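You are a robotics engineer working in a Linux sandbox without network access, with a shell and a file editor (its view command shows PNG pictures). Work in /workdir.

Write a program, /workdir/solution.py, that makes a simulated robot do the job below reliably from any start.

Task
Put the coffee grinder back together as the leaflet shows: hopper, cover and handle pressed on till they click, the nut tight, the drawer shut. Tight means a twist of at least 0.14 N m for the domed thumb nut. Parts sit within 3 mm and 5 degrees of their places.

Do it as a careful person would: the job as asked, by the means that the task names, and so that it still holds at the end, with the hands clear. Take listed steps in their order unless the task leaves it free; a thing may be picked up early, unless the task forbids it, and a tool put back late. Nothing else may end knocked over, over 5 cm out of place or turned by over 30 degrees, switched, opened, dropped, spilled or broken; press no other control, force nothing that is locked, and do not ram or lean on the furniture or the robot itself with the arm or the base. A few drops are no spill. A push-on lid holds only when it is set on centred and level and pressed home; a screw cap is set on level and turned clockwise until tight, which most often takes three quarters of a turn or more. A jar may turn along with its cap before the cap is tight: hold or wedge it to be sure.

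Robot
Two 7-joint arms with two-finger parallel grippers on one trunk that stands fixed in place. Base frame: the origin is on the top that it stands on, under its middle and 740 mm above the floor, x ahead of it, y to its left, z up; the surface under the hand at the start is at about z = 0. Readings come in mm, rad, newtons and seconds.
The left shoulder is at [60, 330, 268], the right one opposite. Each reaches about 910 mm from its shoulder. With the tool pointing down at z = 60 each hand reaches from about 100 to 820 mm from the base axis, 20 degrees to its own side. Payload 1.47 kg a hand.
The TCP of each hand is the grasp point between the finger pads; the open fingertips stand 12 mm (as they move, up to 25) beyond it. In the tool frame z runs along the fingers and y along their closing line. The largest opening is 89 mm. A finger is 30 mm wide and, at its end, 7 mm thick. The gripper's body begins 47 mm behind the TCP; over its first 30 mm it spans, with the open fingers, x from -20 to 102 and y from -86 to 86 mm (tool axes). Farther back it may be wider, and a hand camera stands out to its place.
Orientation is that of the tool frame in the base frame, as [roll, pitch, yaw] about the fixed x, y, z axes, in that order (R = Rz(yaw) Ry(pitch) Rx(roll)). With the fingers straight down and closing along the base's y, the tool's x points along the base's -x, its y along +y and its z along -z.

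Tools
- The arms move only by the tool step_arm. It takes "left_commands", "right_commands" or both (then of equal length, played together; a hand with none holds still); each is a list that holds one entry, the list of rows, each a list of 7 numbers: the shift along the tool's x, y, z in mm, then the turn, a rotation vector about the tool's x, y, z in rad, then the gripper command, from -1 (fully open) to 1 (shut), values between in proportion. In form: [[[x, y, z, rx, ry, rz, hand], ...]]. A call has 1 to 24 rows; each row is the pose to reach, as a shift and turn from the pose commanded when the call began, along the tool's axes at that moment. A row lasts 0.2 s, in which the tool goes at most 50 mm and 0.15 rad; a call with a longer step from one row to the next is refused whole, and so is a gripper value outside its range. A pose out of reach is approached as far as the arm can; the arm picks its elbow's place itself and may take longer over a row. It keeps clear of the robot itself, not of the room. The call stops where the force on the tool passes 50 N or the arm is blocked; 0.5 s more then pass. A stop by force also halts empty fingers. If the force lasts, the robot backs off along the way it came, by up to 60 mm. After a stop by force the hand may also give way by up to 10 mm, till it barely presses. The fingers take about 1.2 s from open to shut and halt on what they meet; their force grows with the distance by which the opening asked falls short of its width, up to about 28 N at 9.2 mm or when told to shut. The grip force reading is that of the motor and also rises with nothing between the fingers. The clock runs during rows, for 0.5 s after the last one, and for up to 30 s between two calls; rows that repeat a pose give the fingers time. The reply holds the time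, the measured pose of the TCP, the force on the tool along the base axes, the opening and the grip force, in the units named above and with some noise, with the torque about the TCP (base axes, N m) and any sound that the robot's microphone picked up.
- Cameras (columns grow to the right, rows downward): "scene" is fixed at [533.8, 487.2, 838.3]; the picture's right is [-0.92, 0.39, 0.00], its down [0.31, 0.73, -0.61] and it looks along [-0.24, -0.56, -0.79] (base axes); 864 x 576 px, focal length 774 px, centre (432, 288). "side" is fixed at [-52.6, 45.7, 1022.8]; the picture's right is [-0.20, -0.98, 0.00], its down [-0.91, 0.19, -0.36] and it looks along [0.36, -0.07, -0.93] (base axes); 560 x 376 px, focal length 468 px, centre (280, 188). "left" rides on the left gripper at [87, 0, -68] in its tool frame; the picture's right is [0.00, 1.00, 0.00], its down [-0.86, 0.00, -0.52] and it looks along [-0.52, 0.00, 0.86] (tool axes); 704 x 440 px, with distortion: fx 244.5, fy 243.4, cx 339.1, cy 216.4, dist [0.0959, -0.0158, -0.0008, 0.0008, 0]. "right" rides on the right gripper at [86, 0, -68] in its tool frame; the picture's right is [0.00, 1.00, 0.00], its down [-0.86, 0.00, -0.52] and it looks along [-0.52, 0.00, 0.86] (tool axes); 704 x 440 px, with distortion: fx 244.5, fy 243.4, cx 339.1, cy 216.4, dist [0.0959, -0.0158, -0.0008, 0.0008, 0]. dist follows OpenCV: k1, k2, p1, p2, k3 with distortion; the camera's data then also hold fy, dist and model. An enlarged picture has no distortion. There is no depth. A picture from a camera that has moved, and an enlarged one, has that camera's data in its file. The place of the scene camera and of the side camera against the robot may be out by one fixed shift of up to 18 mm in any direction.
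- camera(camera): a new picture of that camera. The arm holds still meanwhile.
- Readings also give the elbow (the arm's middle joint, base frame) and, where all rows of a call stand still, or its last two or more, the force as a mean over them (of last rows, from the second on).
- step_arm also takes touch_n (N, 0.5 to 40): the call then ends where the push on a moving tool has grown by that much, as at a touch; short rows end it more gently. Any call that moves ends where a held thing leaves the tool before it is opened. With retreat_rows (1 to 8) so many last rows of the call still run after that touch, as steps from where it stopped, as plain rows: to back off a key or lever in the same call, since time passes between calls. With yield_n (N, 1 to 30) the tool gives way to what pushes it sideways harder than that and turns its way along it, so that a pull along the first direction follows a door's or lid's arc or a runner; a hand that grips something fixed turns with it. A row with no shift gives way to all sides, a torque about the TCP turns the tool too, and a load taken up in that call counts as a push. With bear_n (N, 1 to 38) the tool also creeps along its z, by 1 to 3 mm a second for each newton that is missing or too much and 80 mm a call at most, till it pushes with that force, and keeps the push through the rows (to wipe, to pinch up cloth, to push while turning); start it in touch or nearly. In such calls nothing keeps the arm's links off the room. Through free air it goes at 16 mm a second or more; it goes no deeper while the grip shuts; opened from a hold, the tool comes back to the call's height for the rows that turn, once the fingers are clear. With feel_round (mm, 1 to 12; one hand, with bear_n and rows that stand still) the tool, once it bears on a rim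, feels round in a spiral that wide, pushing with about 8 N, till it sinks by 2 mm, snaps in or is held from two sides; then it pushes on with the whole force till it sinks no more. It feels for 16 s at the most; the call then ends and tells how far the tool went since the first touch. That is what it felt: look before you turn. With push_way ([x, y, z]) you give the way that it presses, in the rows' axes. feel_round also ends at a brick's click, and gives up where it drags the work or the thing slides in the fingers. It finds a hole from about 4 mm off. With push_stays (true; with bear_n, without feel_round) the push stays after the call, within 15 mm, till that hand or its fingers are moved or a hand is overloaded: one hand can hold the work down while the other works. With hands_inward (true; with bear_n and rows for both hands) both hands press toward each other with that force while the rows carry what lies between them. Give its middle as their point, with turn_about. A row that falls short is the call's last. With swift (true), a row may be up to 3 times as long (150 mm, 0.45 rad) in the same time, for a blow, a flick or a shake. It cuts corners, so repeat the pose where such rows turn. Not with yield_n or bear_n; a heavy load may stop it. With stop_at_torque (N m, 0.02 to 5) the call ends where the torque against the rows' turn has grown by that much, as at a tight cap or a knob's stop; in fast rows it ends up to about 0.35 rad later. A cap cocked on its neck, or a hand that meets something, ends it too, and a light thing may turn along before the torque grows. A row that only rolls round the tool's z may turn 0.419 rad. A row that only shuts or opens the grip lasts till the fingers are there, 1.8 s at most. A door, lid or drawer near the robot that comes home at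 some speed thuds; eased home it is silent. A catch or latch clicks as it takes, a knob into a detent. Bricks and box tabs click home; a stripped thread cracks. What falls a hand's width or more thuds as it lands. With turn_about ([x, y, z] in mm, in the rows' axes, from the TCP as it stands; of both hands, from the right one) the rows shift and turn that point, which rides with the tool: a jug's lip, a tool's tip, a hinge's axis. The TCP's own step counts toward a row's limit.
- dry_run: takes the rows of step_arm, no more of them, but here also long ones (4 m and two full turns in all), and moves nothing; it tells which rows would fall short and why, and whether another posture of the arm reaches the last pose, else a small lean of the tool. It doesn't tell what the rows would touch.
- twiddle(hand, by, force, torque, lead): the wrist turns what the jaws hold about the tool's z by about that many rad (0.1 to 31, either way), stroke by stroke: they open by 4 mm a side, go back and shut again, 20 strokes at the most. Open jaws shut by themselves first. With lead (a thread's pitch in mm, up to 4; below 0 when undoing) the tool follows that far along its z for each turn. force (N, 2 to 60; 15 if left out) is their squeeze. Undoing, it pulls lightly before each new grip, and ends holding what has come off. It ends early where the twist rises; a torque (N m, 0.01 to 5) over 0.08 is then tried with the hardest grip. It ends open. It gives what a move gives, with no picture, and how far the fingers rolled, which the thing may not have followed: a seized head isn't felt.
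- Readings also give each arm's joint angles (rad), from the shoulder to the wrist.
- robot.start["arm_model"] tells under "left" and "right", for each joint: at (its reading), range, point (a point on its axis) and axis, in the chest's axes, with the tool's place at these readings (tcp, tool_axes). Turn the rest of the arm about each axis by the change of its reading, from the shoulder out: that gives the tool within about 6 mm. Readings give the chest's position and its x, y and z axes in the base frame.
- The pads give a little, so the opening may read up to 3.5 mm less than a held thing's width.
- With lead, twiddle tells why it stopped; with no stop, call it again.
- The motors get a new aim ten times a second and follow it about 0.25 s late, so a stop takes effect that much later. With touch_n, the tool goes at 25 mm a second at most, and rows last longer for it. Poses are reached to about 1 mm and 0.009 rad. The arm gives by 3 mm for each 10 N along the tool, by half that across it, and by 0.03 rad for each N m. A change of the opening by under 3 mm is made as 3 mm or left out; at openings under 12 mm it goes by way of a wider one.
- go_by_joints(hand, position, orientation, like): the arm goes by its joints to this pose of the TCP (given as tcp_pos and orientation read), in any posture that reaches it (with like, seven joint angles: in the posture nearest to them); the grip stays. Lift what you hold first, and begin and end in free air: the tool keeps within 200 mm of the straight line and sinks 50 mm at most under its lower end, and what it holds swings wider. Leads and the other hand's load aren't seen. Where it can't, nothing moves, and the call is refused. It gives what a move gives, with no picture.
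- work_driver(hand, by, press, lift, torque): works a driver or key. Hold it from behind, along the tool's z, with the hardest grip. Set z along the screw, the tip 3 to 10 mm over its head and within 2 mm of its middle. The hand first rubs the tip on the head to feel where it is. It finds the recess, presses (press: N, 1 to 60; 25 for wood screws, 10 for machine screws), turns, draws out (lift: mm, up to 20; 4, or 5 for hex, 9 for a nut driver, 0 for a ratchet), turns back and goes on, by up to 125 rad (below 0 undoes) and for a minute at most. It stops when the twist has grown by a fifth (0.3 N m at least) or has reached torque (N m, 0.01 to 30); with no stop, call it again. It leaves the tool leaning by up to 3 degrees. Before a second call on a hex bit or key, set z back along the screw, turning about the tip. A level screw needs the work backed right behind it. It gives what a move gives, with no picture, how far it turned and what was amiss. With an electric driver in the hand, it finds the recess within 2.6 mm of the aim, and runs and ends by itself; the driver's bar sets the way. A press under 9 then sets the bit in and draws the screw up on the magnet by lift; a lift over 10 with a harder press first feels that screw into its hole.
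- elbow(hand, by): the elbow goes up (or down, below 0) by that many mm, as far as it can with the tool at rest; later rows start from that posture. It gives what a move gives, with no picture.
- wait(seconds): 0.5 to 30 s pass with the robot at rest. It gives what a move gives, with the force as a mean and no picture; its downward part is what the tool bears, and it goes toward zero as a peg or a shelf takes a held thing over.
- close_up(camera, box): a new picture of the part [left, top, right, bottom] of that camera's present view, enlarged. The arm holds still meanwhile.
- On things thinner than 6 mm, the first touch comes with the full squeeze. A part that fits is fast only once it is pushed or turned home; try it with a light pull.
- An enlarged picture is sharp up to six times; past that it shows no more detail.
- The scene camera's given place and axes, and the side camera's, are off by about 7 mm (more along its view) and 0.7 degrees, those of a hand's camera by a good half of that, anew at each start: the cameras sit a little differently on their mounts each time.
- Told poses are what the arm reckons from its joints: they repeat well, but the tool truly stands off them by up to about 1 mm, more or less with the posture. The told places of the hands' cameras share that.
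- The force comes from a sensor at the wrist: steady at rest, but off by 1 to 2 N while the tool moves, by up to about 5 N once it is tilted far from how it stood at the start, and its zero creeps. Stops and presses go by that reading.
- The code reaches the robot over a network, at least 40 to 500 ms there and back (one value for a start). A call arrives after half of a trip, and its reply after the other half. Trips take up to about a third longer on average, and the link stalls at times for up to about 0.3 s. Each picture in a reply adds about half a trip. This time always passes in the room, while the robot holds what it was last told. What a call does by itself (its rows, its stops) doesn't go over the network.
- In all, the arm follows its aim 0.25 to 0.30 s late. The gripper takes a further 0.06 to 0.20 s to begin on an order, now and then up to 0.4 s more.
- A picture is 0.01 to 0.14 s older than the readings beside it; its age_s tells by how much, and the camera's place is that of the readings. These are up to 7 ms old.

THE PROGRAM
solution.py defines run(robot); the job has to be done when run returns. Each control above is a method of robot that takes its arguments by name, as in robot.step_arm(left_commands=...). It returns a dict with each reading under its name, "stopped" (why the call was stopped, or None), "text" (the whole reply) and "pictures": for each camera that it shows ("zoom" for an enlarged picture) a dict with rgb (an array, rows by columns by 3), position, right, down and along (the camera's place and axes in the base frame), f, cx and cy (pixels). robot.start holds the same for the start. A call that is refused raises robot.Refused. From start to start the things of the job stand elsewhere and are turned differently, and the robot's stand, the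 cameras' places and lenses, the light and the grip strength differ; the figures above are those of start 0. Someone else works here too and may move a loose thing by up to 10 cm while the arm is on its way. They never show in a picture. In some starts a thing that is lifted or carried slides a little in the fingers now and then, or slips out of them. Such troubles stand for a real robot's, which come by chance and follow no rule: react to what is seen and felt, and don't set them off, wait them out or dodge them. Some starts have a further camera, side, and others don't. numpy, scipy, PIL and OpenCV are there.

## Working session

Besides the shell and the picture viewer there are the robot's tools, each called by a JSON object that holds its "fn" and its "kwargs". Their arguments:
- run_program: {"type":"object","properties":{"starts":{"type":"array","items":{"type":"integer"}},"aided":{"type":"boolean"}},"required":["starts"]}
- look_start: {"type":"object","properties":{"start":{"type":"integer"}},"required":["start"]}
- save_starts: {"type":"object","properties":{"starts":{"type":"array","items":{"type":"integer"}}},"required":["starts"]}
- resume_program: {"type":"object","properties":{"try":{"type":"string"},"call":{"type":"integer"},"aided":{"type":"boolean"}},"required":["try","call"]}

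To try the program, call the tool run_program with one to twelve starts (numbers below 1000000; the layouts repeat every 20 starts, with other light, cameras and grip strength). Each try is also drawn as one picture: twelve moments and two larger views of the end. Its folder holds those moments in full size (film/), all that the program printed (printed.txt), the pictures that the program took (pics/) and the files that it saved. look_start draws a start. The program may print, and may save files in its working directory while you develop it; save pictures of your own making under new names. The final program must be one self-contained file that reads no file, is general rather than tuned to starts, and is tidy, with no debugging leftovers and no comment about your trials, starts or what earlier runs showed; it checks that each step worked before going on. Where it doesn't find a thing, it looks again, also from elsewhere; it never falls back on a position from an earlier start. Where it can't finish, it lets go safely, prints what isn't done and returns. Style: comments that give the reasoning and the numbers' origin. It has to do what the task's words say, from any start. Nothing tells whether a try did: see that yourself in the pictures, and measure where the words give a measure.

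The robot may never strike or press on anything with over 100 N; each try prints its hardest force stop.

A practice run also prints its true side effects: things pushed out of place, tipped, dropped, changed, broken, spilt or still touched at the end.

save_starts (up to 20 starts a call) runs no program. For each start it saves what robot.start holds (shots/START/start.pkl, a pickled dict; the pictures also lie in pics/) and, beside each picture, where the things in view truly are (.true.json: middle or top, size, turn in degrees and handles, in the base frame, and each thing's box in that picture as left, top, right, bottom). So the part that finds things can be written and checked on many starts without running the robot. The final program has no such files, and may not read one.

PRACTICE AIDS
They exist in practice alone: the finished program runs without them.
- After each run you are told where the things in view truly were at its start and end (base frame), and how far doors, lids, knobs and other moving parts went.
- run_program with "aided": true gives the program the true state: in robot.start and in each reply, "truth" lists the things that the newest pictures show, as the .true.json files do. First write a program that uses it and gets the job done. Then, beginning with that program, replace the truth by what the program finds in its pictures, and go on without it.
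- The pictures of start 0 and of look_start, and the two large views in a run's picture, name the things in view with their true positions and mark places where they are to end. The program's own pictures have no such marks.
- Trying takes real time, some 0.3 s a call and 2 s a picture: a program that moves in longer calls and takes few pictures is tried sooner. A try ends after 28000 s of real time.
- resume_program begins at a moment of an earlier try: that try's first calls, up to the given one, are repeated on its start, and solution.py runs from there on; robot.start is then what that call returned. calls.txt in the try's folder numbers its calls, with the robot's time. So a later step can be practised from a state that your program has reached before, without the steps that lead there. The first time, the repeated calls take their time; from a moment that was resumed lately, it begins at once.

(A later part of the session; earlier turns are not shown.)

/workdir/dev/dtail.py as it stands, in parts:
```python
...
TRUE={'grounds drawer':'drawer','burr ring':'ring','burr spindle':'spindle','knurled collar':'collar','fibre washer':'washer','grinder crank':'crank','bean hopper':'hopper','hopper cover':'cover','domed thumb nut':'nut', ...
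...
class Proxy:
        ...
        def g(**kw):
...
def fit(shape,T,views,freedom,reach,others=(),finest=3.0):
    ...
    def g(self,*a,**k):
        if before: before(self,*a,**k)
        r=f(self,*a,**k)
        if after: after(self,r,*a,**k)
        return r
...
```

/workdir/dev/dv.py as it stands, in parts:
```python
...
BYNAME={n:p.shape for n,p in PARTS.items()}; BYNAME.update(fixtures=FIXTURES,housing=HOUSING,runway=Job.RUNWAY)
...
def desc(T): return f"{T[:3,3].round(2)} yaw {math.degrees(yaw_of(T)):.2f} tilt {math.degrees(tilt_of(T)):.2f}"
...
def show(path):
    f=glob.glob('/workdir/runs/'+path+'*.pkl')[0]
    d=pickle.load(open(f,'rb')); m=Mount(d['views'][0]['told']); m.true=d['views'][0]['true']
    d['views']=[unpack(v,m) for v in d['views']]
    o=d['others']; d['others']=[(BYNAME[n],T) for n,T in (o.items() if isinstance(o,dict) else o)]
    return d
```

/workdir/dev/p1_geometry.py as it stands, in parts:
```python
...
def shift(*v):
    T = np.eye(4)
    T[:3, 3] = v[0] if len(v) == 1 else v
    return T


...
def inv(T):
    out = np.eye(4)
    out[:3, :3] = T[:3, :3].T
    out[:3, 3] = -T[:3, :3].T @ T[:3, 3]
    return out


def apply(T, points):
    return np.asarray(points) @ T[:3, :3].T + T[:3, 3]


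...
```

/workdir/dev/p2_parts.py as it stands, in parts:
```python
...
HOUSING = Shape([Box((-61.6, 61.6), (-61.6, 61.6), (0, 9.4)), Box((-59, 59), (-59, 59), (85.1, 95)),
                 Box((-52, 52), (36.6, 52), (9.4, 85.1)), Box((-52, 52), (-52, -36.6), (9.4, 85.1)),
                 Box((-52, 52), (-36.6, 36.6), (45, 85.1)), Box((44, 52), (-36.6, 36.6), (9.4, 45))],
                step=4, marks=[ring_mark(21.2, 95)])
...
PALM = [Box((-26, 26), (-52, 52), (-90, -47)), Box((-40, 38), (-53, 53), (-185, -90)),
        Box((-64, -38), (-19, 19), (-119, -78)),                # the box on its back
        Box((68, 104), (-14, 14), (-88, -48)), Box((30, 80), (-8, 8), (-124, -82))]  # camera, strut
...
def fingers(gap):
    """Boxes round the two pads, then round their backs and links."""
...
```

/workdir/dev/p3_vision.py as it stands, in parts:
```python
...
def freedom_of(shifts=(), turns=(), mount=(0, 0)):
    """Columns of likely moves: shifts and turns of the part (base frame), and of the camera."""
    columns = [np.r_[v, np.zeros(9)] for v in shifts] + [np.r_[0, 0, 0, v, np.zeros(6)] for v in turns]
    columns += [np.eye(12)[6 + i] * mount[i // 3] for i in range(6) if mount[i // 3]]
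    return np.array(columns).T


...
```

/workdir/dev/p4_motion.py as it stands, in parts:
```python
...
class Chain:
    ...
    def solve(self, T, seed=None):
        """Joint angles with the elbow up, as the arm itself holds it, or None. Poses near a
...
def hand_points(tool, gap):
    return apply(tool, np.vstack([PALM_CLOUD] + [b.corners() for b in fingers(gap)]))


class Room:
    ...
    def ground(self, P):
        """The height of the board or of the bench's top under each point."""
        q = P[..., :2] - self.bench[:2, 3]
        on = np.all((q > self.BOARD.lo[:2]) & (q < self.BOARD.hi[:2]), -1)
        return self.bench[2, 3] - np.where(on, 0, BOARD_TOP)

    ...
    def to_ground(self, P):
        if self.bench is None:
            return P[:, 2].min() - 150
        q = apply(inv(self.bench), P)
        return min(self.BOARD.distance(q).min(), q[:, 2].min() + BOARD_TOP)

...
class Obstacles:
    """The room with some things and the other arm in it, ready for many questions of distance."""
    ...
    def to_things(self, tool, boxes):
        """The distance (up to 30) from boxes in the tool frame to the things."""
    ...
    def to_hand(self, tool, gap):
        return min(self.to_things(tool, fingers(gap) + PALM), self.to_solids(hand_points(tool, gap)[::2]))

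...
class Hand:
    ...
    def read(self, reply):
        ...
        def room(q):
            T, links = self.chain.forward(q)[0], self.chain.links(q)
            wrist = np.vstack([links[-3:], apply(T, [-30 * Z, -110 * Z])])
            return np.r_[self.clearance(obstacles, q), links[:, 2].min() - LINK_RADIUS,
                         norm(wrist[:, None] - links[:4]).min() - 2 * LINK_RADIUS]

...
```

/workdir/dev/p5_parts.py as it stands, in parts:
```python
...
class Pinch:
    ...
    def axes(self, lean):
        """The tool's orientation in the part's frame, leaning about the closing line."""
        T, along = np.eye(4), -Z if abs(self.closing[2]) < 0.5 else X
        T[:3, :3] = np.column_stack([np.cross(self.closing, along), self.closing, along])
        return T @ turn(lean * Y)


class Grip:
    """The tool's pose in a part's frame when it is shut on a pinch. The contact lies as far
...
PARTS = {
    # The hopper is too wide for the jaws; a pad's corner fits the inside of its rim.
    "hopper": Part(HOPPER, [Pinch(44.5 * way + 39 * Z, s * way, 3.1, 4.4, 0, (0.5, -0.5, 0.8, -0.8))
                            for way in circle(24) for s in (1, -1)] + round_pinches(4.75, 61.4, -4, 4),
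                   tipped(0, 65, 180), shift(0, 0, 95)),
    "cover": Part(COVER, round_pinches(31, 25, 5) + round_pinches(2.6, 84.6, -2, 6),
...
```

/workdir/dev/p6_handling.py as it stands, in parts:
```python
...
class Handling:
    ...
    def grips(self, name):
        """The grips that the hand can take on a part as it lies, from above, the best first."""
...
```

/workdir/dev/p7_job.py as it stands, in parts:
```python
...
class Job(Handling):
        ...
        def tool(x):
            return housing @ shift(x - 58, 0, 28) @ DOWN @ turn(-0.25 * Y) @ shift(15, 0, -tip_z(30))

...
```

View /workdir/runs/039_start1/film.png

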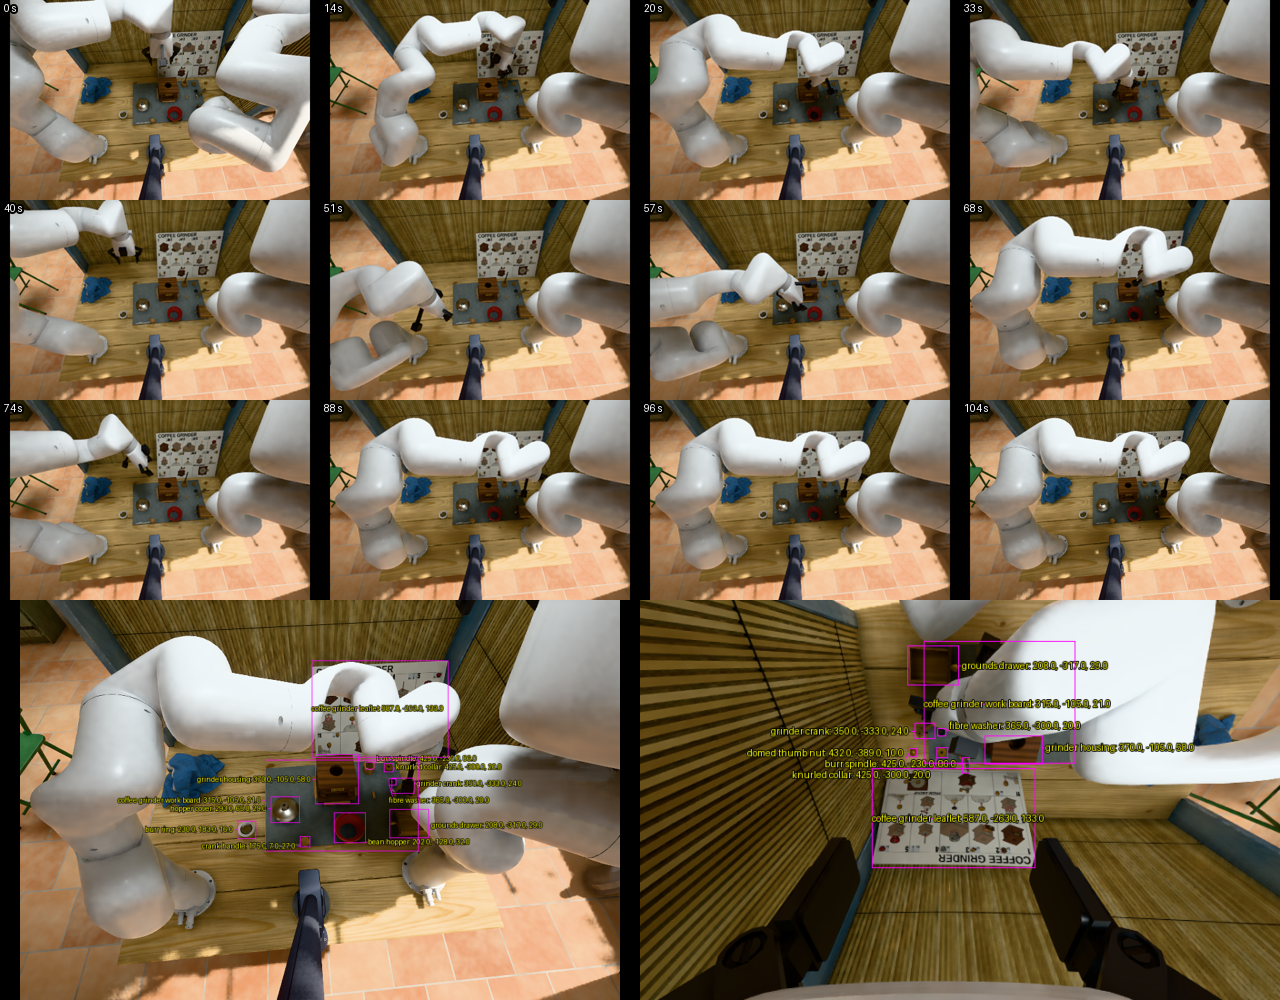

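```bash
cd /workdir/dev; cat >> dv.py <<'EOF'
def jobfrom(path):
    d=pickle.load(open('/workdir/runs/'+path,'rb'))
    class R: start=d['start']; Refused=KeyError
    job=Job(R); job.things.update({n:(BYNAME[s],T) for n,(s,T) in d['things'].items()}); job.room.bench=d['bench']; job.hand.mount.true=d['true']
    if job.helper.T[1,3]>-480: job.helper.T=Job.PARK; job.helper.q=job.helper.chain.solve(Job.PARK)
    return job
EOF
cat > t2.py <<'EOF'
exec(open('dv.py').read())
job=jobfrom('038_start2/ck_7.pkl'); self=job; name='crank'
hand,(shape,T)=job.hand,job.things[name]; print(desc(T),T[:3,:3])
obstacles, itself = hand.obstacles(name), Obstacles(self.room, [(shape, T)])
down=-T[2,:3]
for k,pinch in enumerate(PARTS[name].pinches):
    sides = apply(T, pinch.point + np.outer((1, -1), pinch.closing) * (pinch.width / 2 + 8))
    height = apply(T, pinch.point)[2] - self.room.ground(sides).max()
    for lean in pinch.leans:
        if pinch.axes(lean)[:3, 2] @ down < 0.5: continue
        grip = Grip(pinch, lean, down, height); tool=T@grip.pose
        q=hand.chain.solve(tool)
        if abs(pinch.closing[0])>0.9: print(k,pinch.point,f'lean {lean:.1f} h {height:.1f} cost {grip.cost:.1f} ground {self.room.to_ground(hand_points(tool, grip.width)):.1f}',tool[:3,2],q is not None,f'obst {obstacles.to_hand(tool,grip.gap):.1f} self {itself.to_things(tool, fingers(grip.width)[2:] + PALM):.1f}',[round(float(itself.to_things(shift(h * Z) @ tool, fingers(grip.gap))),1) for h in (0, 8, 18)])
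print([(round(g.lean,2),round(g.cost,1),g.width) for g in job.grips(name)])
EOF
python3 t2.py; ls /workdir/runs/038_start2/ | grep -c pkl
```

```text
[ 398.75 -315.95   11.18] yaw -4.11 tilt 89.54 [[ 1.   -0.06  0.07]
 [-0.07  0.01  1.  ]
 [-0.06 -1.    0.01]]
2 [ 0.   0.  10.8] lean 0.6 h 11.3 cost 2000005.1 ground -44.9 [-0.09 -0.82 -0.57] True obst -8.2 self 7.7 [3.5, 4.6, 7.2]
2 [ 0.   0.  10.8] lean 0.8 h 11.3 cost 2000005.1 ground -18.6 [-0.09 -0.69 -0.72] True obst -10.8 self 7.6 [3.3, 4.4, 7.9]
2 [ 0.   0.  10.8] lean 1.0 h 11.3 cost 2000005.1 ground -5.6 [-0.09 -0.53 -0.84] True obst -8.9 self 7.4 [3.1, 4.2, 8.6]
2 [ 0.   0.  10.8] lean 1.2 h 11.3 cost 8.3 ground -1.9 [-0.08 -0.35 -0.93] True obst 10.3 self 6.4 [1.5, 3.3, 9.3]
2 [ 0.   0.  10.8] lean 1.4 h 11.3 cost 5.4 ground -0.3 [-0.07 -0.16 -0.99] True obst 30.0 self -3.1 [-3.3, -2.4, 4.8]
2 [ 0.   0.  10.8] lean 1.6 h 11.3 cost 5.5 ground -1.8 [-0.06  0.04 -1.  ] False obst 30.0 self -3.1 [-3.3, -2.4, 2.4]
2 [ 0.   0.  10.8] lean 1.8 h 11.3 cost 6.3 ground -2.8 [-0.04  0.24 -0.97] False obst 29.6 self -3.1 [-3.3, -2.4, 2.4]
2 [ 0.   0.  10.8] lean 2.0 h 11.3 cost 7.2 ground -0.3 [-0.02  0.43 -0.9 ] False obst 7.8 self -3.1 [-3.3, -2.4, 2.3]
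2 [ 0.   0.  10.8] lean 2.2 h 11.3 cost 8.0 ground -0.2 [-0.   0.6 -0.8] False obst -22.1 self -3.1 [-3.3, -2.4, 2.3]
2 [ 0.   0.  10.8] lean 2.4 h 11.3 cost 8.8 ground -0.2 [ 0.01  0.74 -0.67] False obst -22.2 self -3.1 [-3.3, -2.4, 2.5]
2 [ 0.   0.  10.8] lean 2.6 h 11.3 cost 9.6 ground 0.1 [ 0.03  0.86 -0.51] False obst -22.3 self -3.1 [-3.3, -2.4, 3.8]
3 [ 0.   0.  10.8] lean -2.6 h 11.3 cost 9.6 ground -39.2 [ 0.03  0.86 -0.51] False obst -22.3 self -3.1 [-3.3, -2.4, 3.8]
3 [ 0.   0.  10.8] lean -2.4 h 11.3 cost 8.8 ground -17.3 [ 0.01  0.74 -0.67] False obst -22.2 self -3.1 [-3.3, -2.4, 2.5]
3 [ 0.   0.  10.8] lean -2.2 h 11.3 cost 8.0 ground -0.2 [-0.   0.6 -0.8] False obst -21.3 self -3.1 [-3.3, -2.4, 2.3]
3 [ 0.   0.  10.8] lean -2.0 h 11.3 cost 7.2 ground -0.3 [-0.02  0.43 -0.9 ] False obst -5.8 self -3.1 [-3.3, -2.4, 2.3]
3 [ 0.   0.  10.8] lean -1.8 h 11.3 cost 6.3 ground -2.8 [-0.04  0.24 -0.97] False obst 5.8 self -3.1 [-3.3, -2.4, 2.4]
3 [ 0.   0.  10.8] lean -1.6 h 11.3 cost 5.5 ground -1.8 [-0.06  0.04 -1.  ] False obst 21.3 self -3.1 [-3.3, -2.4, 2.4]
3 [ 0.   0.  10.8] lean -1.4 h 11.3 cost 5.4 ground -0.3 [-0.07 -0.16 -0.99] True obst 30.0 self -3.1 [-3.3, -2.4, 4.8]
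3 [ 0.   0.  10.8] lean -1.2 h 11.3 cost 8.3 ground -1.9 [-0.08 -0.35 -0.93] True obst 14.8 self 6.4 [1.5, 3.3, 9.3]
3 [ 0.   0.  10.8] lean -1.0 h 11.3 cost 2000005.1 ground 9.3 [-0.09 -0.53 -0.84] True obst 30.0 self 3.5 [-2.1, 4.1, 10.3]
3 [ 0.   0.  10.8] lean -0.8 h 11.3 cost 2000005.1 ground 9.2 [-0.09 -0.69 -0.72] True obst 26.1 self 4.8 [-1.4, 4.4, 10.1]
3 [ 0.   0.  10.8] lean -0.6 h 11.3 cost 2000005.1 ground 9.2 [-0.09 -0.82 -0.57] True obst 4.5 self 6.0 [0.1, 4.6, 10.0]
6 [76.3  0.  15.5] lean 0.6 h 6.8 cost 2000008.1 ground -49.6 [-0.09 -0.82 -0.57] True obst -8.5 self 6.4 [7.4, 7.7, 7.8]
6 [76.3  0.  15.5] lean 0.8 h 6.8 cost 2000008.1 ground -23.3 [-0.09 -0.69 -0.72] True obst -13.7 self 6.3 [7.3, 7.6, 9.7]
6 [76.3  0.  15.5] lean 1.0 h 6.8 cost 2000008.1 ground -9.6 [-0.09 -0.53 -0.84] True obst -13.2 self 6.5 [7.3, 7.6, 12.1]
6 [76.3  0.  15.5] lean 1.2 h 6.8 cost 2000008.1 ground -4.8 [-0.08 -0.35 -0.93] True obst -6.6 self 6.9 [7.3, 7.5, 13.8]
6 [76.3  0.  15.5] lean 1.4 h 6.8 cost 8.6 ground 0.2 [-0.07 -0.16 -0.99] False obst 17.0 self -2.2 [-3.1, -1.6, 8.3]
6 [76.3  0.  15.5] lean 1.6 h 6.8 cost 8.7 ground -2.4 [-0.06  0.04 -1.  ] False obst 25.0 self 5.3 [-0.7, -0.4, 5.7]
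6 [76.3  0.  15.5] lean 1.8 h 6.8 cost 9.5 ground -2.7 [-0.04  0.24 -0.97] False obst 22.5 self 5.9 [-0.1, 1.8, 6.4]
6 [76.3  0.  15.5] lean 2.0 h 6.8 cost 10.4 ground 0.3 [-0.02  0.43 -0.9 ] False obst 9.9 self 5.2 [-0.8, 2.6, 7.6]
6 [76.3  0.  15.5] lean 2.2 h 6.8 cost 11.3 ground 0.1 [-0.   0.6 -0.8] False obst -21.8 self 3.8 [-2.2, 2.6, 8.6]
6 [76.3  0.  15.5] lean 2.4 h 6.8 cost 12.1 ground 0.2 [ 0.01  0.74 -0.67] False obst -22.3 self 2.3 [-3.1, 2.2, 9.7]
6 [76.3  0.  15.5] lean 2.6 h 6.8 cost 12.9 ground 0.1 [ 0.03  0.86 -0.51] False obst -22.1 self 0.2 [-3.1, 1.1, 9.7]
7 [76.3  0.  15.5] lean -2.6 h 6.8 cost 12.9 ground -39.7 [ 0.03  0.86 -0.51] False obst -22.1 self 0.2 [-3.1, 1.1, 9.7]
7 [76.3  0.  15.5] lean -2.4 h 6.8 cost 12.1 ground -17.5 [ 0.01  0.74 -0.67] False obst -22.4 self 2.3 [-3.1, 2.2, 9.7]
7 [76.3  0.  15.5] lean -2.2 h 6.8 cost 11.3 ground 0.1 [-0.   0.6 -0.8] False obst -20.2 self 3.8 [-2.2, 2.6, 8.6]
7 [76.3  0.  15.5] lean -2.0 h 6.8 cost 10.4 ground 0.3 [-0.02  0.43 -0.9 ] False obst -3.7 self 5.2 [-0.8, 2.6, 7.6]
7 [76.3  0.  15.5] lean -1.8 h 6.8 cost 9.5 ground -2.7 [-0.04  0.24 -0.97] False obst 9.7 self 5.9 [-0.1, 1.8, 6.4]
7 [76.3  0.  15.5] lean -1.6 h 6.8 cost 8.7 ground -2.4 [-0.06  0.04 -1.  ] False obst 25.0 self 5.3 [-0.7, -0.4, 5.7]
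7 [76.3  0.  15.5] lean -1.4 h 6.8 cost 8.6 ground 0.2 [-0.07 -0.16 -0.99] False obst 30.0 self -2.2 [-3.1, -1.6, 8.3]
7 [76.3  0.  15.5] lean -1.2 h 6.8 cost 2000008.1 ground 5.4 [-0.08 -0.35 -0.93] True obst 30.0 self 4.0 [-3.1, 4.2, 13.5]
7 [76.3  0.  15.5] lean -1.0 h 6.8 cost 2000008.1 ground 5.3 [-0.09 -0.53 -0.84] True obst 27.5 self 6.0 [-1.2, 5.6, 14.0]
7 [76.3  0.  15.5] lean -0.8 h 6.8 cost 2000008.1 ground 5.2 [-0.09 -0.69 -0.72] True obst 5.3 self 8.1 [0.9, 6.6, 13.9]
7 [76.3  0.  15.5] lean -0.6 h 6.8 cost 2000008.1 ground 5.1 [-0.09 -0.82 -0.57] True obst -11.9 self 9.2 [2.9, 7.4, 13.7]
8 [76.3  0.  15.5] lean 0.6 h 6.8 cost 2000009.2 ground -50.3 [-0.24 -0.81 -0.54] True obst -9.3 self 6.1 [7.3, 5.5, 3.7]
8 [76.3  0.  15.5] lean 0.8 h 6.8 cost 2000009.2 ground -25.4 [-0.28 -0.67 -0.69] True obst -13.8 self 6.2 [7.3, 5.5, 6.1]
8 [76.3  0.  15.5] lean 1.0 h 6.8 cost 2000009.3 ground -11.3 [-0.3  -0.51 -0.8 ] True obst -13.9 self 6.5 [7.3, 5.9, 8.9]
8 [76.3  0.  15.5] lean 1.2 h 6.8 cost 2000009.4 ground -6.4 [-0.32 -0.33 -0.89] False obst -8.0 self 7.0 [7.3, 6.4, 11.1]
8 [76.3  0.  15.5] lean 1.4 h 6.8 cost 9.9 ground -2.2 [-0.32 -0.14 -0.94] False obst 16.2 self 0.1 [-2.7, 1.1, 5.3]
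8 [76.3  0.  15.5] lean 1.6 h 6.8 cost 10.2 ground -4.8 [-0.31  0.06 -0.95] False obst 16.8 self 3.9 [-2.1, -1.0, 2.7]
8 [76.3  0.  15.5] lean 1.8 h 6.8 cost 10.8 ground -4.5 [-0.29  0.26 -0.92] False obst 18.2 self 5.7 [0.2, 2.0, 3.6]
8 [76.3  0.  15.5] lean 2.0 h 6.8 cost 11.6 ground -2.2 [-0.26  0.44 -0.86] False obst 6.7 self 4.8 [0.1, 2.5, 5.2]
8 [76.3  0.  15.5] lean 2.2 h 6.8 cost 12.4 ground -2.2 [-0.21  0.61 -0.76] False obst -22.3 self 3.9 [-0.2, 2.5, 6.9]
8 [76.3  0.  15.5] lean 2.4 h 6.8 cost 13.2 ground -1.9 [-0.16  0.76 -0.63] False obst -22.3 self 2.9 [-1.3, 2.3, 7.6]
11 [76.3  0.  15.5] lean -2.4 h 6.8 cost 13.1 ground -19.1 [ 0.19  0.73 -0.66] False obst -22.4 self -0.7 [-2.8, -0.9, 6.4]
11 [76.3  0.  15.5] lean -2.2 h 6.8 cost 12.3 ground -1.1 [ 0.21  0.58 -0.79] False obst -17.4 self 1.4 [-2.8, 0.1, 6.0]
11 [76.3  0.  15.5] lean -2.0 h 6.8 cost 11.5 ground -1.2 [ 0.21  0.41 -0.89] False obst -2.4 self 3.4 [-2.5, 0.8, 5.1]
11 [76.3  0.  15.5] lean -1.8 h 6.8 cost 10.7 ground -4.2 [ 0.21  0.22 -0.95] False obst 10.7 self 4.5 [-1.5, 0.3, 2.8]
11 [76.3  0.  15.5] lean -1.6 h 6.8 cost 10.0 ground -2.3 [ 0.2   0.02 -0.98] False obst 25.3 self 2.2 [-3.2, -2.9, 1.4]
11 [76.3  0.  15.5] lean -1.4 h 6.8 cost 9.7 ground -1.1 [ 0.19 -0.18 -0.97] True obst 30.0 self -3.3 [-3.3, -2.9, 3.7]
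11 [76.3  0.  15.5] lean -1.2 h 6.8 cost 2000009.2 ground 4.1 [ 0.16 -0.37 -0.92] True obst 30.0 self 0.1 [-2.8, 0.2, 9.4]
11 [76.3  0.  15.5] lean -1.0 h 6.8 cost 2000009.2 ground 4.0 [ 0.13 -0.54 -0.83] True obst 25.4 self 2.3 [-2.8, 1.9, 10.2]
11 [76.3  0.  15.5] lean -0.8 h 6.8 cost 2000009.2 ground 3.9 [ 0.09 -0.7  -0.71] True obst 2.8 self 4.8 [-2.1, 3.3, 10.7]
11 [76.3  0.  15.5] lean -0.6 h 6.8 cost 2000009.2 ground 3.8 [ 0.05 -0.83 -0.56] True obst -10.2 self 7.5 [0.2, 4.8, 10.7]
12 [76.3  0.  15.5] lean -2.4 h 6.8 cost 13.2 ground -20.0 [-0.16  0.76 -0.63] False obst -22.4 self 2.9 [-1.3, 2.3, 7.6]
12 [76.3  0.  15.5] lean -2.2 h 6.8 cost 12.4 ground -2.2 [-0.21  0.61 -0.76] False obst -22.5 self 3.9 [-0.2, 2.5, 6.9]
12 [76.3  0.  15.5] lean -2.0 h 6.8 cost 11.6 ground -2.2 [-0.26  0.44 -0.86] False obst -5.0 self 4.8 [0.1, 2.5, 5.2]
12 [76.3  0.  15.5] lean -1.8 h 6.8 cost 10.8 ground -4.5 [-0.29  0.26 -0.92] False obst 7.8 self 5.7 [0.2, 2.0, 3.6]
12 [76.3  0.  15.5] lean -1.6 h 6.8 cost 10.2 ground -4.8 [-0.31  0.06 -0.95] False obst 16.3 self 3.9 [-2.1, -1.0, 2.7]
12 [76.3  0.  15.5] lean -1.4 h 6.8 cost 9.9 ground -2.2 [-0.32 -0.14 -0.94] False obst 14.9 self 0.1 [-2.7, 1.1, 5.3]
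12 [76.3  0.  15.5] lean -1.2 h 6.8 cost 2000009.4 ground 3.0 [-0.32 -0.33 -0.89] False obst 14.5 self 3.5 [-0.2, 3.0, 11.0]
12 [76.3  0.  15.5] lean -1.0 h 6.8 cost 2000009.3 ground 2.9 [-0.3  -0.51 -0.8 ] True obst 11.4 self 5.2 [1.1, 4.3, 11.7]
12 [76.3  0.  15.5] lean -0.8 h 6.8 cost 2000009.2 ground 2.8 [-0.28 -0.67 -0.69] True obst 6.3 self 7.3 [2.8, 5.5, 11.9]
12 [76.3  0.  15.5] lean -0.6 h 6.8 cost 2000009.2 ground 2.8 [-0.24 -0.81 -0.54] True obst -12.6 self 9.0 [4.4, 6.5, 11.7]
15 [76.3  0.  15.5] lean 0.6 h 6.8 cost 2000009.2 ground -50.5 [ 0.05 -0.83 -0.56] True obst -11.5 self 6.1 [7.3, 6.4, 5.6]
15 [76.3  0.  15.5] lean 0.8 h 6.8 cost 2000009.2 ground -24.7 [ 0.09 -0.7  -0.71] True obst -13.3 self 6.2 [7.3, 6.4, 7.7]
15 [76.3  0.  15.5] lean 1.0 h 6.8 cost 2000009.2 ground -10.7 [ 0.13 -0.54 -0.83] True obst -13.8 self 6.5 [7.3, 6.9, 10.2]
15 [76.3  0.  15.5] lean 1.2 h 6.8 cost 2000009.2 ground -5.6 [ 0.16 -0.37 -0.92] True obst -3.1 self 7.0 [7.3, 7.4, 10.4]
15 [76.3  0.  15.5] lean 1.4 h 6.8 cost 9.7 ground -1.1 [ 0.19 -0.18 -0.97] True obst 14.2 self -3.3 [-3.3, -2.9, 3.7]
15 [76.3  0.  15.5] lean 1.6 h 6.8 cost 10.0 ground -2.3 [ 0.2   0.02 -0.98] False obst 28.0 self 2.2 [-3.2, -2.9, 1.4]
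15 [76.3  0.  15.5] lean 1.8 h 6.8 cost 10.7 ground -4.2 [ 0.21  0.22 -0.95] False obst 23.4 self 4.5 [-1.5, 0.3, 2.8]
15 [76.3  0.  15.5] lean 2.0 h 6.8 cost 11.5 ground -1.2 [ 0.21  0.41 -0.89] False obst 13.3 self 3.4 [-2.5, 0.8, 5.1]
15 [76.3  0.  15.5] lean 2.2 h 6.8 cost 12.3 ground -1.1 [ 0.21  0.58 -0.79] False obst -19.0 self 1.4 [-2.8, 0.1, 6.0]
15 [76.3  0.  15.5] lean 2.4 h 6.8 cost 13.1 ground -1.0 [ 0.19  0.73 -0.66] False obst -22.2 self -0.7 [-2.8, -0.9, 6.4]
[]
92
```

```bash
cd /workdir/shots; ls; ls 0 0/pics | head -20; python3 - <<'EOF'
import json,glob
for s in range(20):
    th={}
    for f in glob.glob(f'/workdir/shots/{s}/**/*.true.json',recursive=True):
        d=json.load(open(f)); d=d if isinstance(d,list) else d.get('things',d)
        for t in d: th[t['name']]=t
    h=th['grinder housing']['centre']
    print(s,'H',[int(v) for v in h[:2]],' '.join(f"{n.split()[-1]}({t['centre'][0]-h[0]:.0f},{t['centre'][1]-h[1]:.0f},{t['centre'][2]:.0f}{' t%d'%t['tilt'] if t.get('tilt',0)>2 else ''})" for n,t in sorted(th.items(),key=lambda k:k[0].split()[-1]) if n.split()[-1] not in('housing','board','leaflet','towel')))
EOF
```

```text
0
1
10
11
12
13
14
15
16
17
18
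19
2
3
4
5
6
7
8
9
0:
pics
start.pkl

0/pics:
000_left.json
000_left.png
000_left.true.json
000_right.json
000_right.png
000_right.true.json
000_scene.json
000_scene.png
000_scene.true.json
000_side.json
000_side.png
000_side.true.json
0 H [420, -55] collar(55,-195,20) cover(-102,278,20) crank(10,-269,18 t7) drawer(-78,-274,19) handle(87,220,27) hopper(-203,10,32) nut(-18,-142,20) ring(66,142,26) spindle(55,-125,86) washer(-5,-195,20)
1 H [370, -105] collar(55,-195,20) cover(-77,170,29) crank(-20,-228,24 t13) drawer(-162,-212,29) handle(-195,112,27) hopper(-168,-23,32) nut(62,-284,10) ring(-140,288,16) spindle(55,-125,86) washer(-5,-195,20)
2 H [420, -55] collar(55,-195,20) cover(-77,170,29) crank(15,-252,9 t90) drawer(-187,-185,29) handle(-158,91,27) hopper(102,251,27 t10) nut(0,-125,20) ring(-159,0,26) spindle(55,-125,86) washer(-5,-195,20)
3 H [420, -55] collar(55,-195,20) cover(-144,12,29) crank(-27,-153,27 t13) drawer(-179,-141,29) handle(-60,285,17) hopper(-187,129,32) nut(6,-284,10) ring(-94,220,26) spindle(55,-125,86) washer(-5,-195,20)
4 H [420, -155] collar(55,-195,20) cover(-77,170,29) crank(33,-283,12) drawer(-189,8,29) handle(-7,247,17) hopper(98,252,27 t10) nut(-42,-89,20) ring(-172,196,26) spindle(55,-125,86) washer(-5,-195,20)
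5 H [420, -55] collar(55,-195,20) cover(-140,136,29) crank(-47,-190,30) drawer(-191,-28,29) handle(4,272,17) hopper(66,143,32) nut(9,-278,10) ring(-113,265,16) spindle(55,-125,86) washer(-5,-195,20)
6 H [370, -105] collar(55,-195,20) cover(-77,170,29) crank(27,-259,12) drawer(-114,-214,29) handle(-134,268,17) hopper(55,131,32) nut(0,-125,20) ring(-197,177,26) spindle(55,-125,86) washer(-5,-195,20)
7 H [420, -55] collar(55,-195,20) cover(-123,167,29) crank(-31,-216,24 t42) drawer(-177,-233,29) handle(-172,284,17) hopper(96,235,27 t12) nut(82,-254,10) ring(-141,7,26) spindle(55,-125,86) washer(19,-203,12)
8 H [420, -55] collar(55,-195,20) cover(-119,293,19) crank(-35,-292,12) drawer(-211,-186,28 t10) handle(-179,-48,27) hopper(90,169,32) nut(-19,-109,20) ring(-124,68,26) spindle(55,-125,86) washer(-5,-195,20)
9 H [370, -105] collar(55,-195,20) cover(-187,-39,29) crank(-58,-135,22) drawer(-158,-247,28 t8) handle(-218,45,17) hopper(-33,272,22) nut(-18,-289,10) ring(-198,257,16) spindle(55,-125,86) washer(-5,-195,20)
10 H [420, -55] collar(55,-195,20) cover(-146,102,29) crank(-26,-94,22) drawer(-141,-253,27 t8) handle(-93,280,17) hopper(102,168,30 t19) nut(19,-248,10) ring(-203,-16,26) spindle(55,-125,86) washer(-5,-195,20)
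11 H [420, -55] collar(55,-195,20) cover(87,202,27 t13) crank(-47,-155,30) drawer(-147,-125,29) handle(63,93,27) hopper(-146,292,22) nut(58,-284,10) ring(-234,94,23 t75) spindle(55,-125,86) washer(-5,-195,20)
12 H [370, -55] collar(55,-195,20) cover(-77,170,29) crank(-45,-229,22) drawer(-187,-8,29) handle(-159,233,27) hopper(37,259,27 t11) nut(-7,-105,20) ring(-184,147,26) spindle(55,-125,86) t-shirt(66,488,35) washer(-5,-195,20)
13 H [370, -105] collar(55,-195,20) cover(-189,57,29) crank(-47,-155,30) drawer(-170,-173,29) handle(-184,265,17) hopper(43,223,32) nut(0,-125,20) ring(-121,294,16) spindle(55,-125,86) washer(-5,-195,20)
14 H [420, -55] collar(55,-195,20) cover(-126,109,29) crank(-47,-155,30) drawer(-155,-115,29) handle(-139,0,27) hopper(75,266,26 t10) nut(-32,-275,10) ring(-187,220,26) spindle(55,-125,86) washer(-5,-195,20)
15 H [420, -55] collar(55,-195,20) cover(-77,170,29) crank(-30,-148,26 t5) drawer(-167,-191,29) handle(-142,258,17) hopper(44,229,32) nut(57,-257,10) ring(-122,44,26) spindle(55,-125,86) washer(-5,-195,20)
16 H [420, -105] collar(55,-195,20) cover(-191,278,20) crank(-47,-155,30) drawer(-194,-122,29) handle(-110,1,27) hopper(53,218,32) nut(-17,-261,10) ring(-217,31,22 t23) spindle(55,-125,86) washer(-5,-195,20)
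17 H [420, -55] collar(55,-195,20) cover(-53,127,29) crank(-27,-216,22) drawer(-168,-39,29) handle(-138,289,17) hopper(99,231,27 t12) nut(67,-259,10) ring(-48,281,16) spindle(55,-125,86) washer(-5,-195,20)
18 H [420, -55] collar(55,-195,20) cover(-146,-28,29) crank(-26,-256,18 t11) drawer(-177,-198,29) handle(-6,250,17) hopper(-5,151,32) nut(55,-274,10) ring(-127,87,26) spindle(55,-125,86) washer(-5,-195,20)
19 H [420, -55] collar(55,-195,20) cover(-74,249,26 t11) crank(-14,-223,22) drawer(-128,-187,29) handle(-185,-22,27) hopper(86,175,32) nut(54,-277,10) ring(-115,132,26) spindle(55,-125,86) washer(-5,-195,20)
```

```bash
cd /workdir/dev; cat > t3.py <<'EOF'
exec(open('dv.py').read())
import re
for run in ('038_start2','035_start0','034_start0'):
    fs=sorted(glob.glob(f'/workdir/runs/{run}/show_*.pkl'))
    cal=[f for f in fs if 'housing' in f]
    if len(cal)<2: cal=sorted(glob.glob(f'/workdir/runs/034_start0/show_*housing.pkl'))
    d=show(cal[1].split('runs/')[1][:-4]); assert len(d['views'])==6
    log={}
    for l in open(f'/workdir/runs/{run}/printed.txt'):
        m=re.match(r'\[(\d+) .*fit (look_closely|see_spindle) (\w+) .*TRUE \[([-\d., ]+)\]',l)
        if m: log[int(m[1]),m[3]]=np.array(eval(m[4]))
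    mounts=[]
    for zf in (0.4,0.0):
        m=d['views'][0].mount; m.true=m.told; T=d['T'].copy(); T[2,3]=10
        for reach in (14,6,3):
            k=reach/14
            M=fit(HOUSING,T,d['views'],freedom_of([3*k*X,3*k*Y]+([zf*Z] if zf else []),[0.02*k*Z],(4*k+0.5,0.01*k+0.002)),reach); T=M.pose
        print(run,zf,desc(T),round(M.support,3),desc(inv(m.told)@m.true)); mounts.append(m.true)
    E=[];done=set()
    for f in fs:
        n,name=int(f.split('show_')[1][:4]),f.split('_')[-1][:-4]
        if (n,name) in log and (n,name) not in done and name not in('drawer','crank','spindle'):
            done.add((n,name)); e=show(f.split('runs/')[1][:-4]); row=[]
            for mt in mounts:
                e['views'][0].mount.true=mt; M=fit(BYNAME[name],e['T2'],e['views'],e['freedom'],4,e['others']); row+=[*(apply(M.pose,BYNAME[name].middle)-log[n,name]),M.support]
            E.append(row+[log[n,name][2]])
    E=np.array(E)
    if len(E):
        for sel in (E[:,-1]<60,E[:,-1]>=60): print(sel.sum(),E[sel].mean(0),E[sel].std(0)[:8])
EOF
python3 t3.py
```

```text
038_start2 0.4 [421.19 -55.12  11.15] yaw 0.03 tilt 0.00 0.456 [4.82 0.29 0.96] yaw -0.19 tilt 0.25
038_start2 0.0 [421.19 -55.11  10.  ] yaw -0.06 tilt 0.00 0.444 [ 5.12 -0.72  1.56] yaw -0.15 tilt 0.28
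7 [ 1.29  0.07  0.89  0.48  1.32  0.07 -0.06  0.48 22.  ] [0.23 0.23 0.6  0.11 0.25 0.29 0.56 0.11]
7 [  1.22  -0.34   0.82   0.4    1.23  -0.4   -0.17   0.38 149.43] [0.39 0.29 0.52 0.11 0.33 0.3  0.44 0.11]
035_start0 0.4 [419.64 -55.96  10.77] yaw -0.13 tilt 0.00 0.446 [ 0.73  3.87 -1.13] yaw 0.18 tilt 0.59
035_start0 0.0 [419.57 -55.84  10.  ] yaw -0.11 tilt 0.00 0.443 [ 0.69  3.27 -0.58] yaw 0.17 tilt 0.58
6 [-0.32 -1.08  0.38  0.44 -0.29 -1.11 -0.39  0.44 21.33] [0.24 0.23 0.67 0.09 0.34 0.31 0.68 0.09]
13 [ -0.44  -1.     0.3    0.4   -0.43  -1.05  -0.55   0.4  179.62] [0.29 0.34 0.61 0.09 0.32 0.38 0.55 0.09]
034_start0 0.4 [419.64 -55.96  10.77] yaw -0.13 tilt 0.00 0.446 [ 0.73  3.87 -1.13] yaw 0.18 tilt 0.59
034_start0 0.0 [419.57 -55.84  10.  ] yaw -0.11 tilt 0.00 0.443 [ 0.69  3.27 -0.58] yaw 0.17 tilt 0.58
3 [-0.83 -0.8  -0.27  0.3  -0.95 -0.77 -0.99  0.3  25.33] [0.24 0.09 0.18 0.01 0.2  0.12 0.23 0.  ]
0 [nan nan nan nan nan nan nan nan nan] [nan nan nan nan nan nan nan nan]/workdir/dev/t3.py:29: RuntimeWarning: Mean of empty slice.
  for sel in (E[:,-1]<60,E[:,-1]>=60): print(sel.sum(),E[sel].mean(0),E[sel].std(0)[:8])
numpy/_core/_methods.py:136: RuntimeWarning: invalid value encountered in divide
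  ret = um.true_divide(
numpy/_core/_methods.py:222: RuntimeWarning: Degrees of freedom <= 0 for slice
  ret = _var(a, axis=axis, dtype=dtype, out=out, ddof=ddof,
numpy/_core/_methods.py:180: RuntimeWarning: invalid value encountered in divide
  arrmean = um.true_divide(arrmean, div, out=arrmean,
numpy/_core/_methods.py:211: RuntimeWarning: invalid value encountered in divide
  ret = um.true_divide(
```

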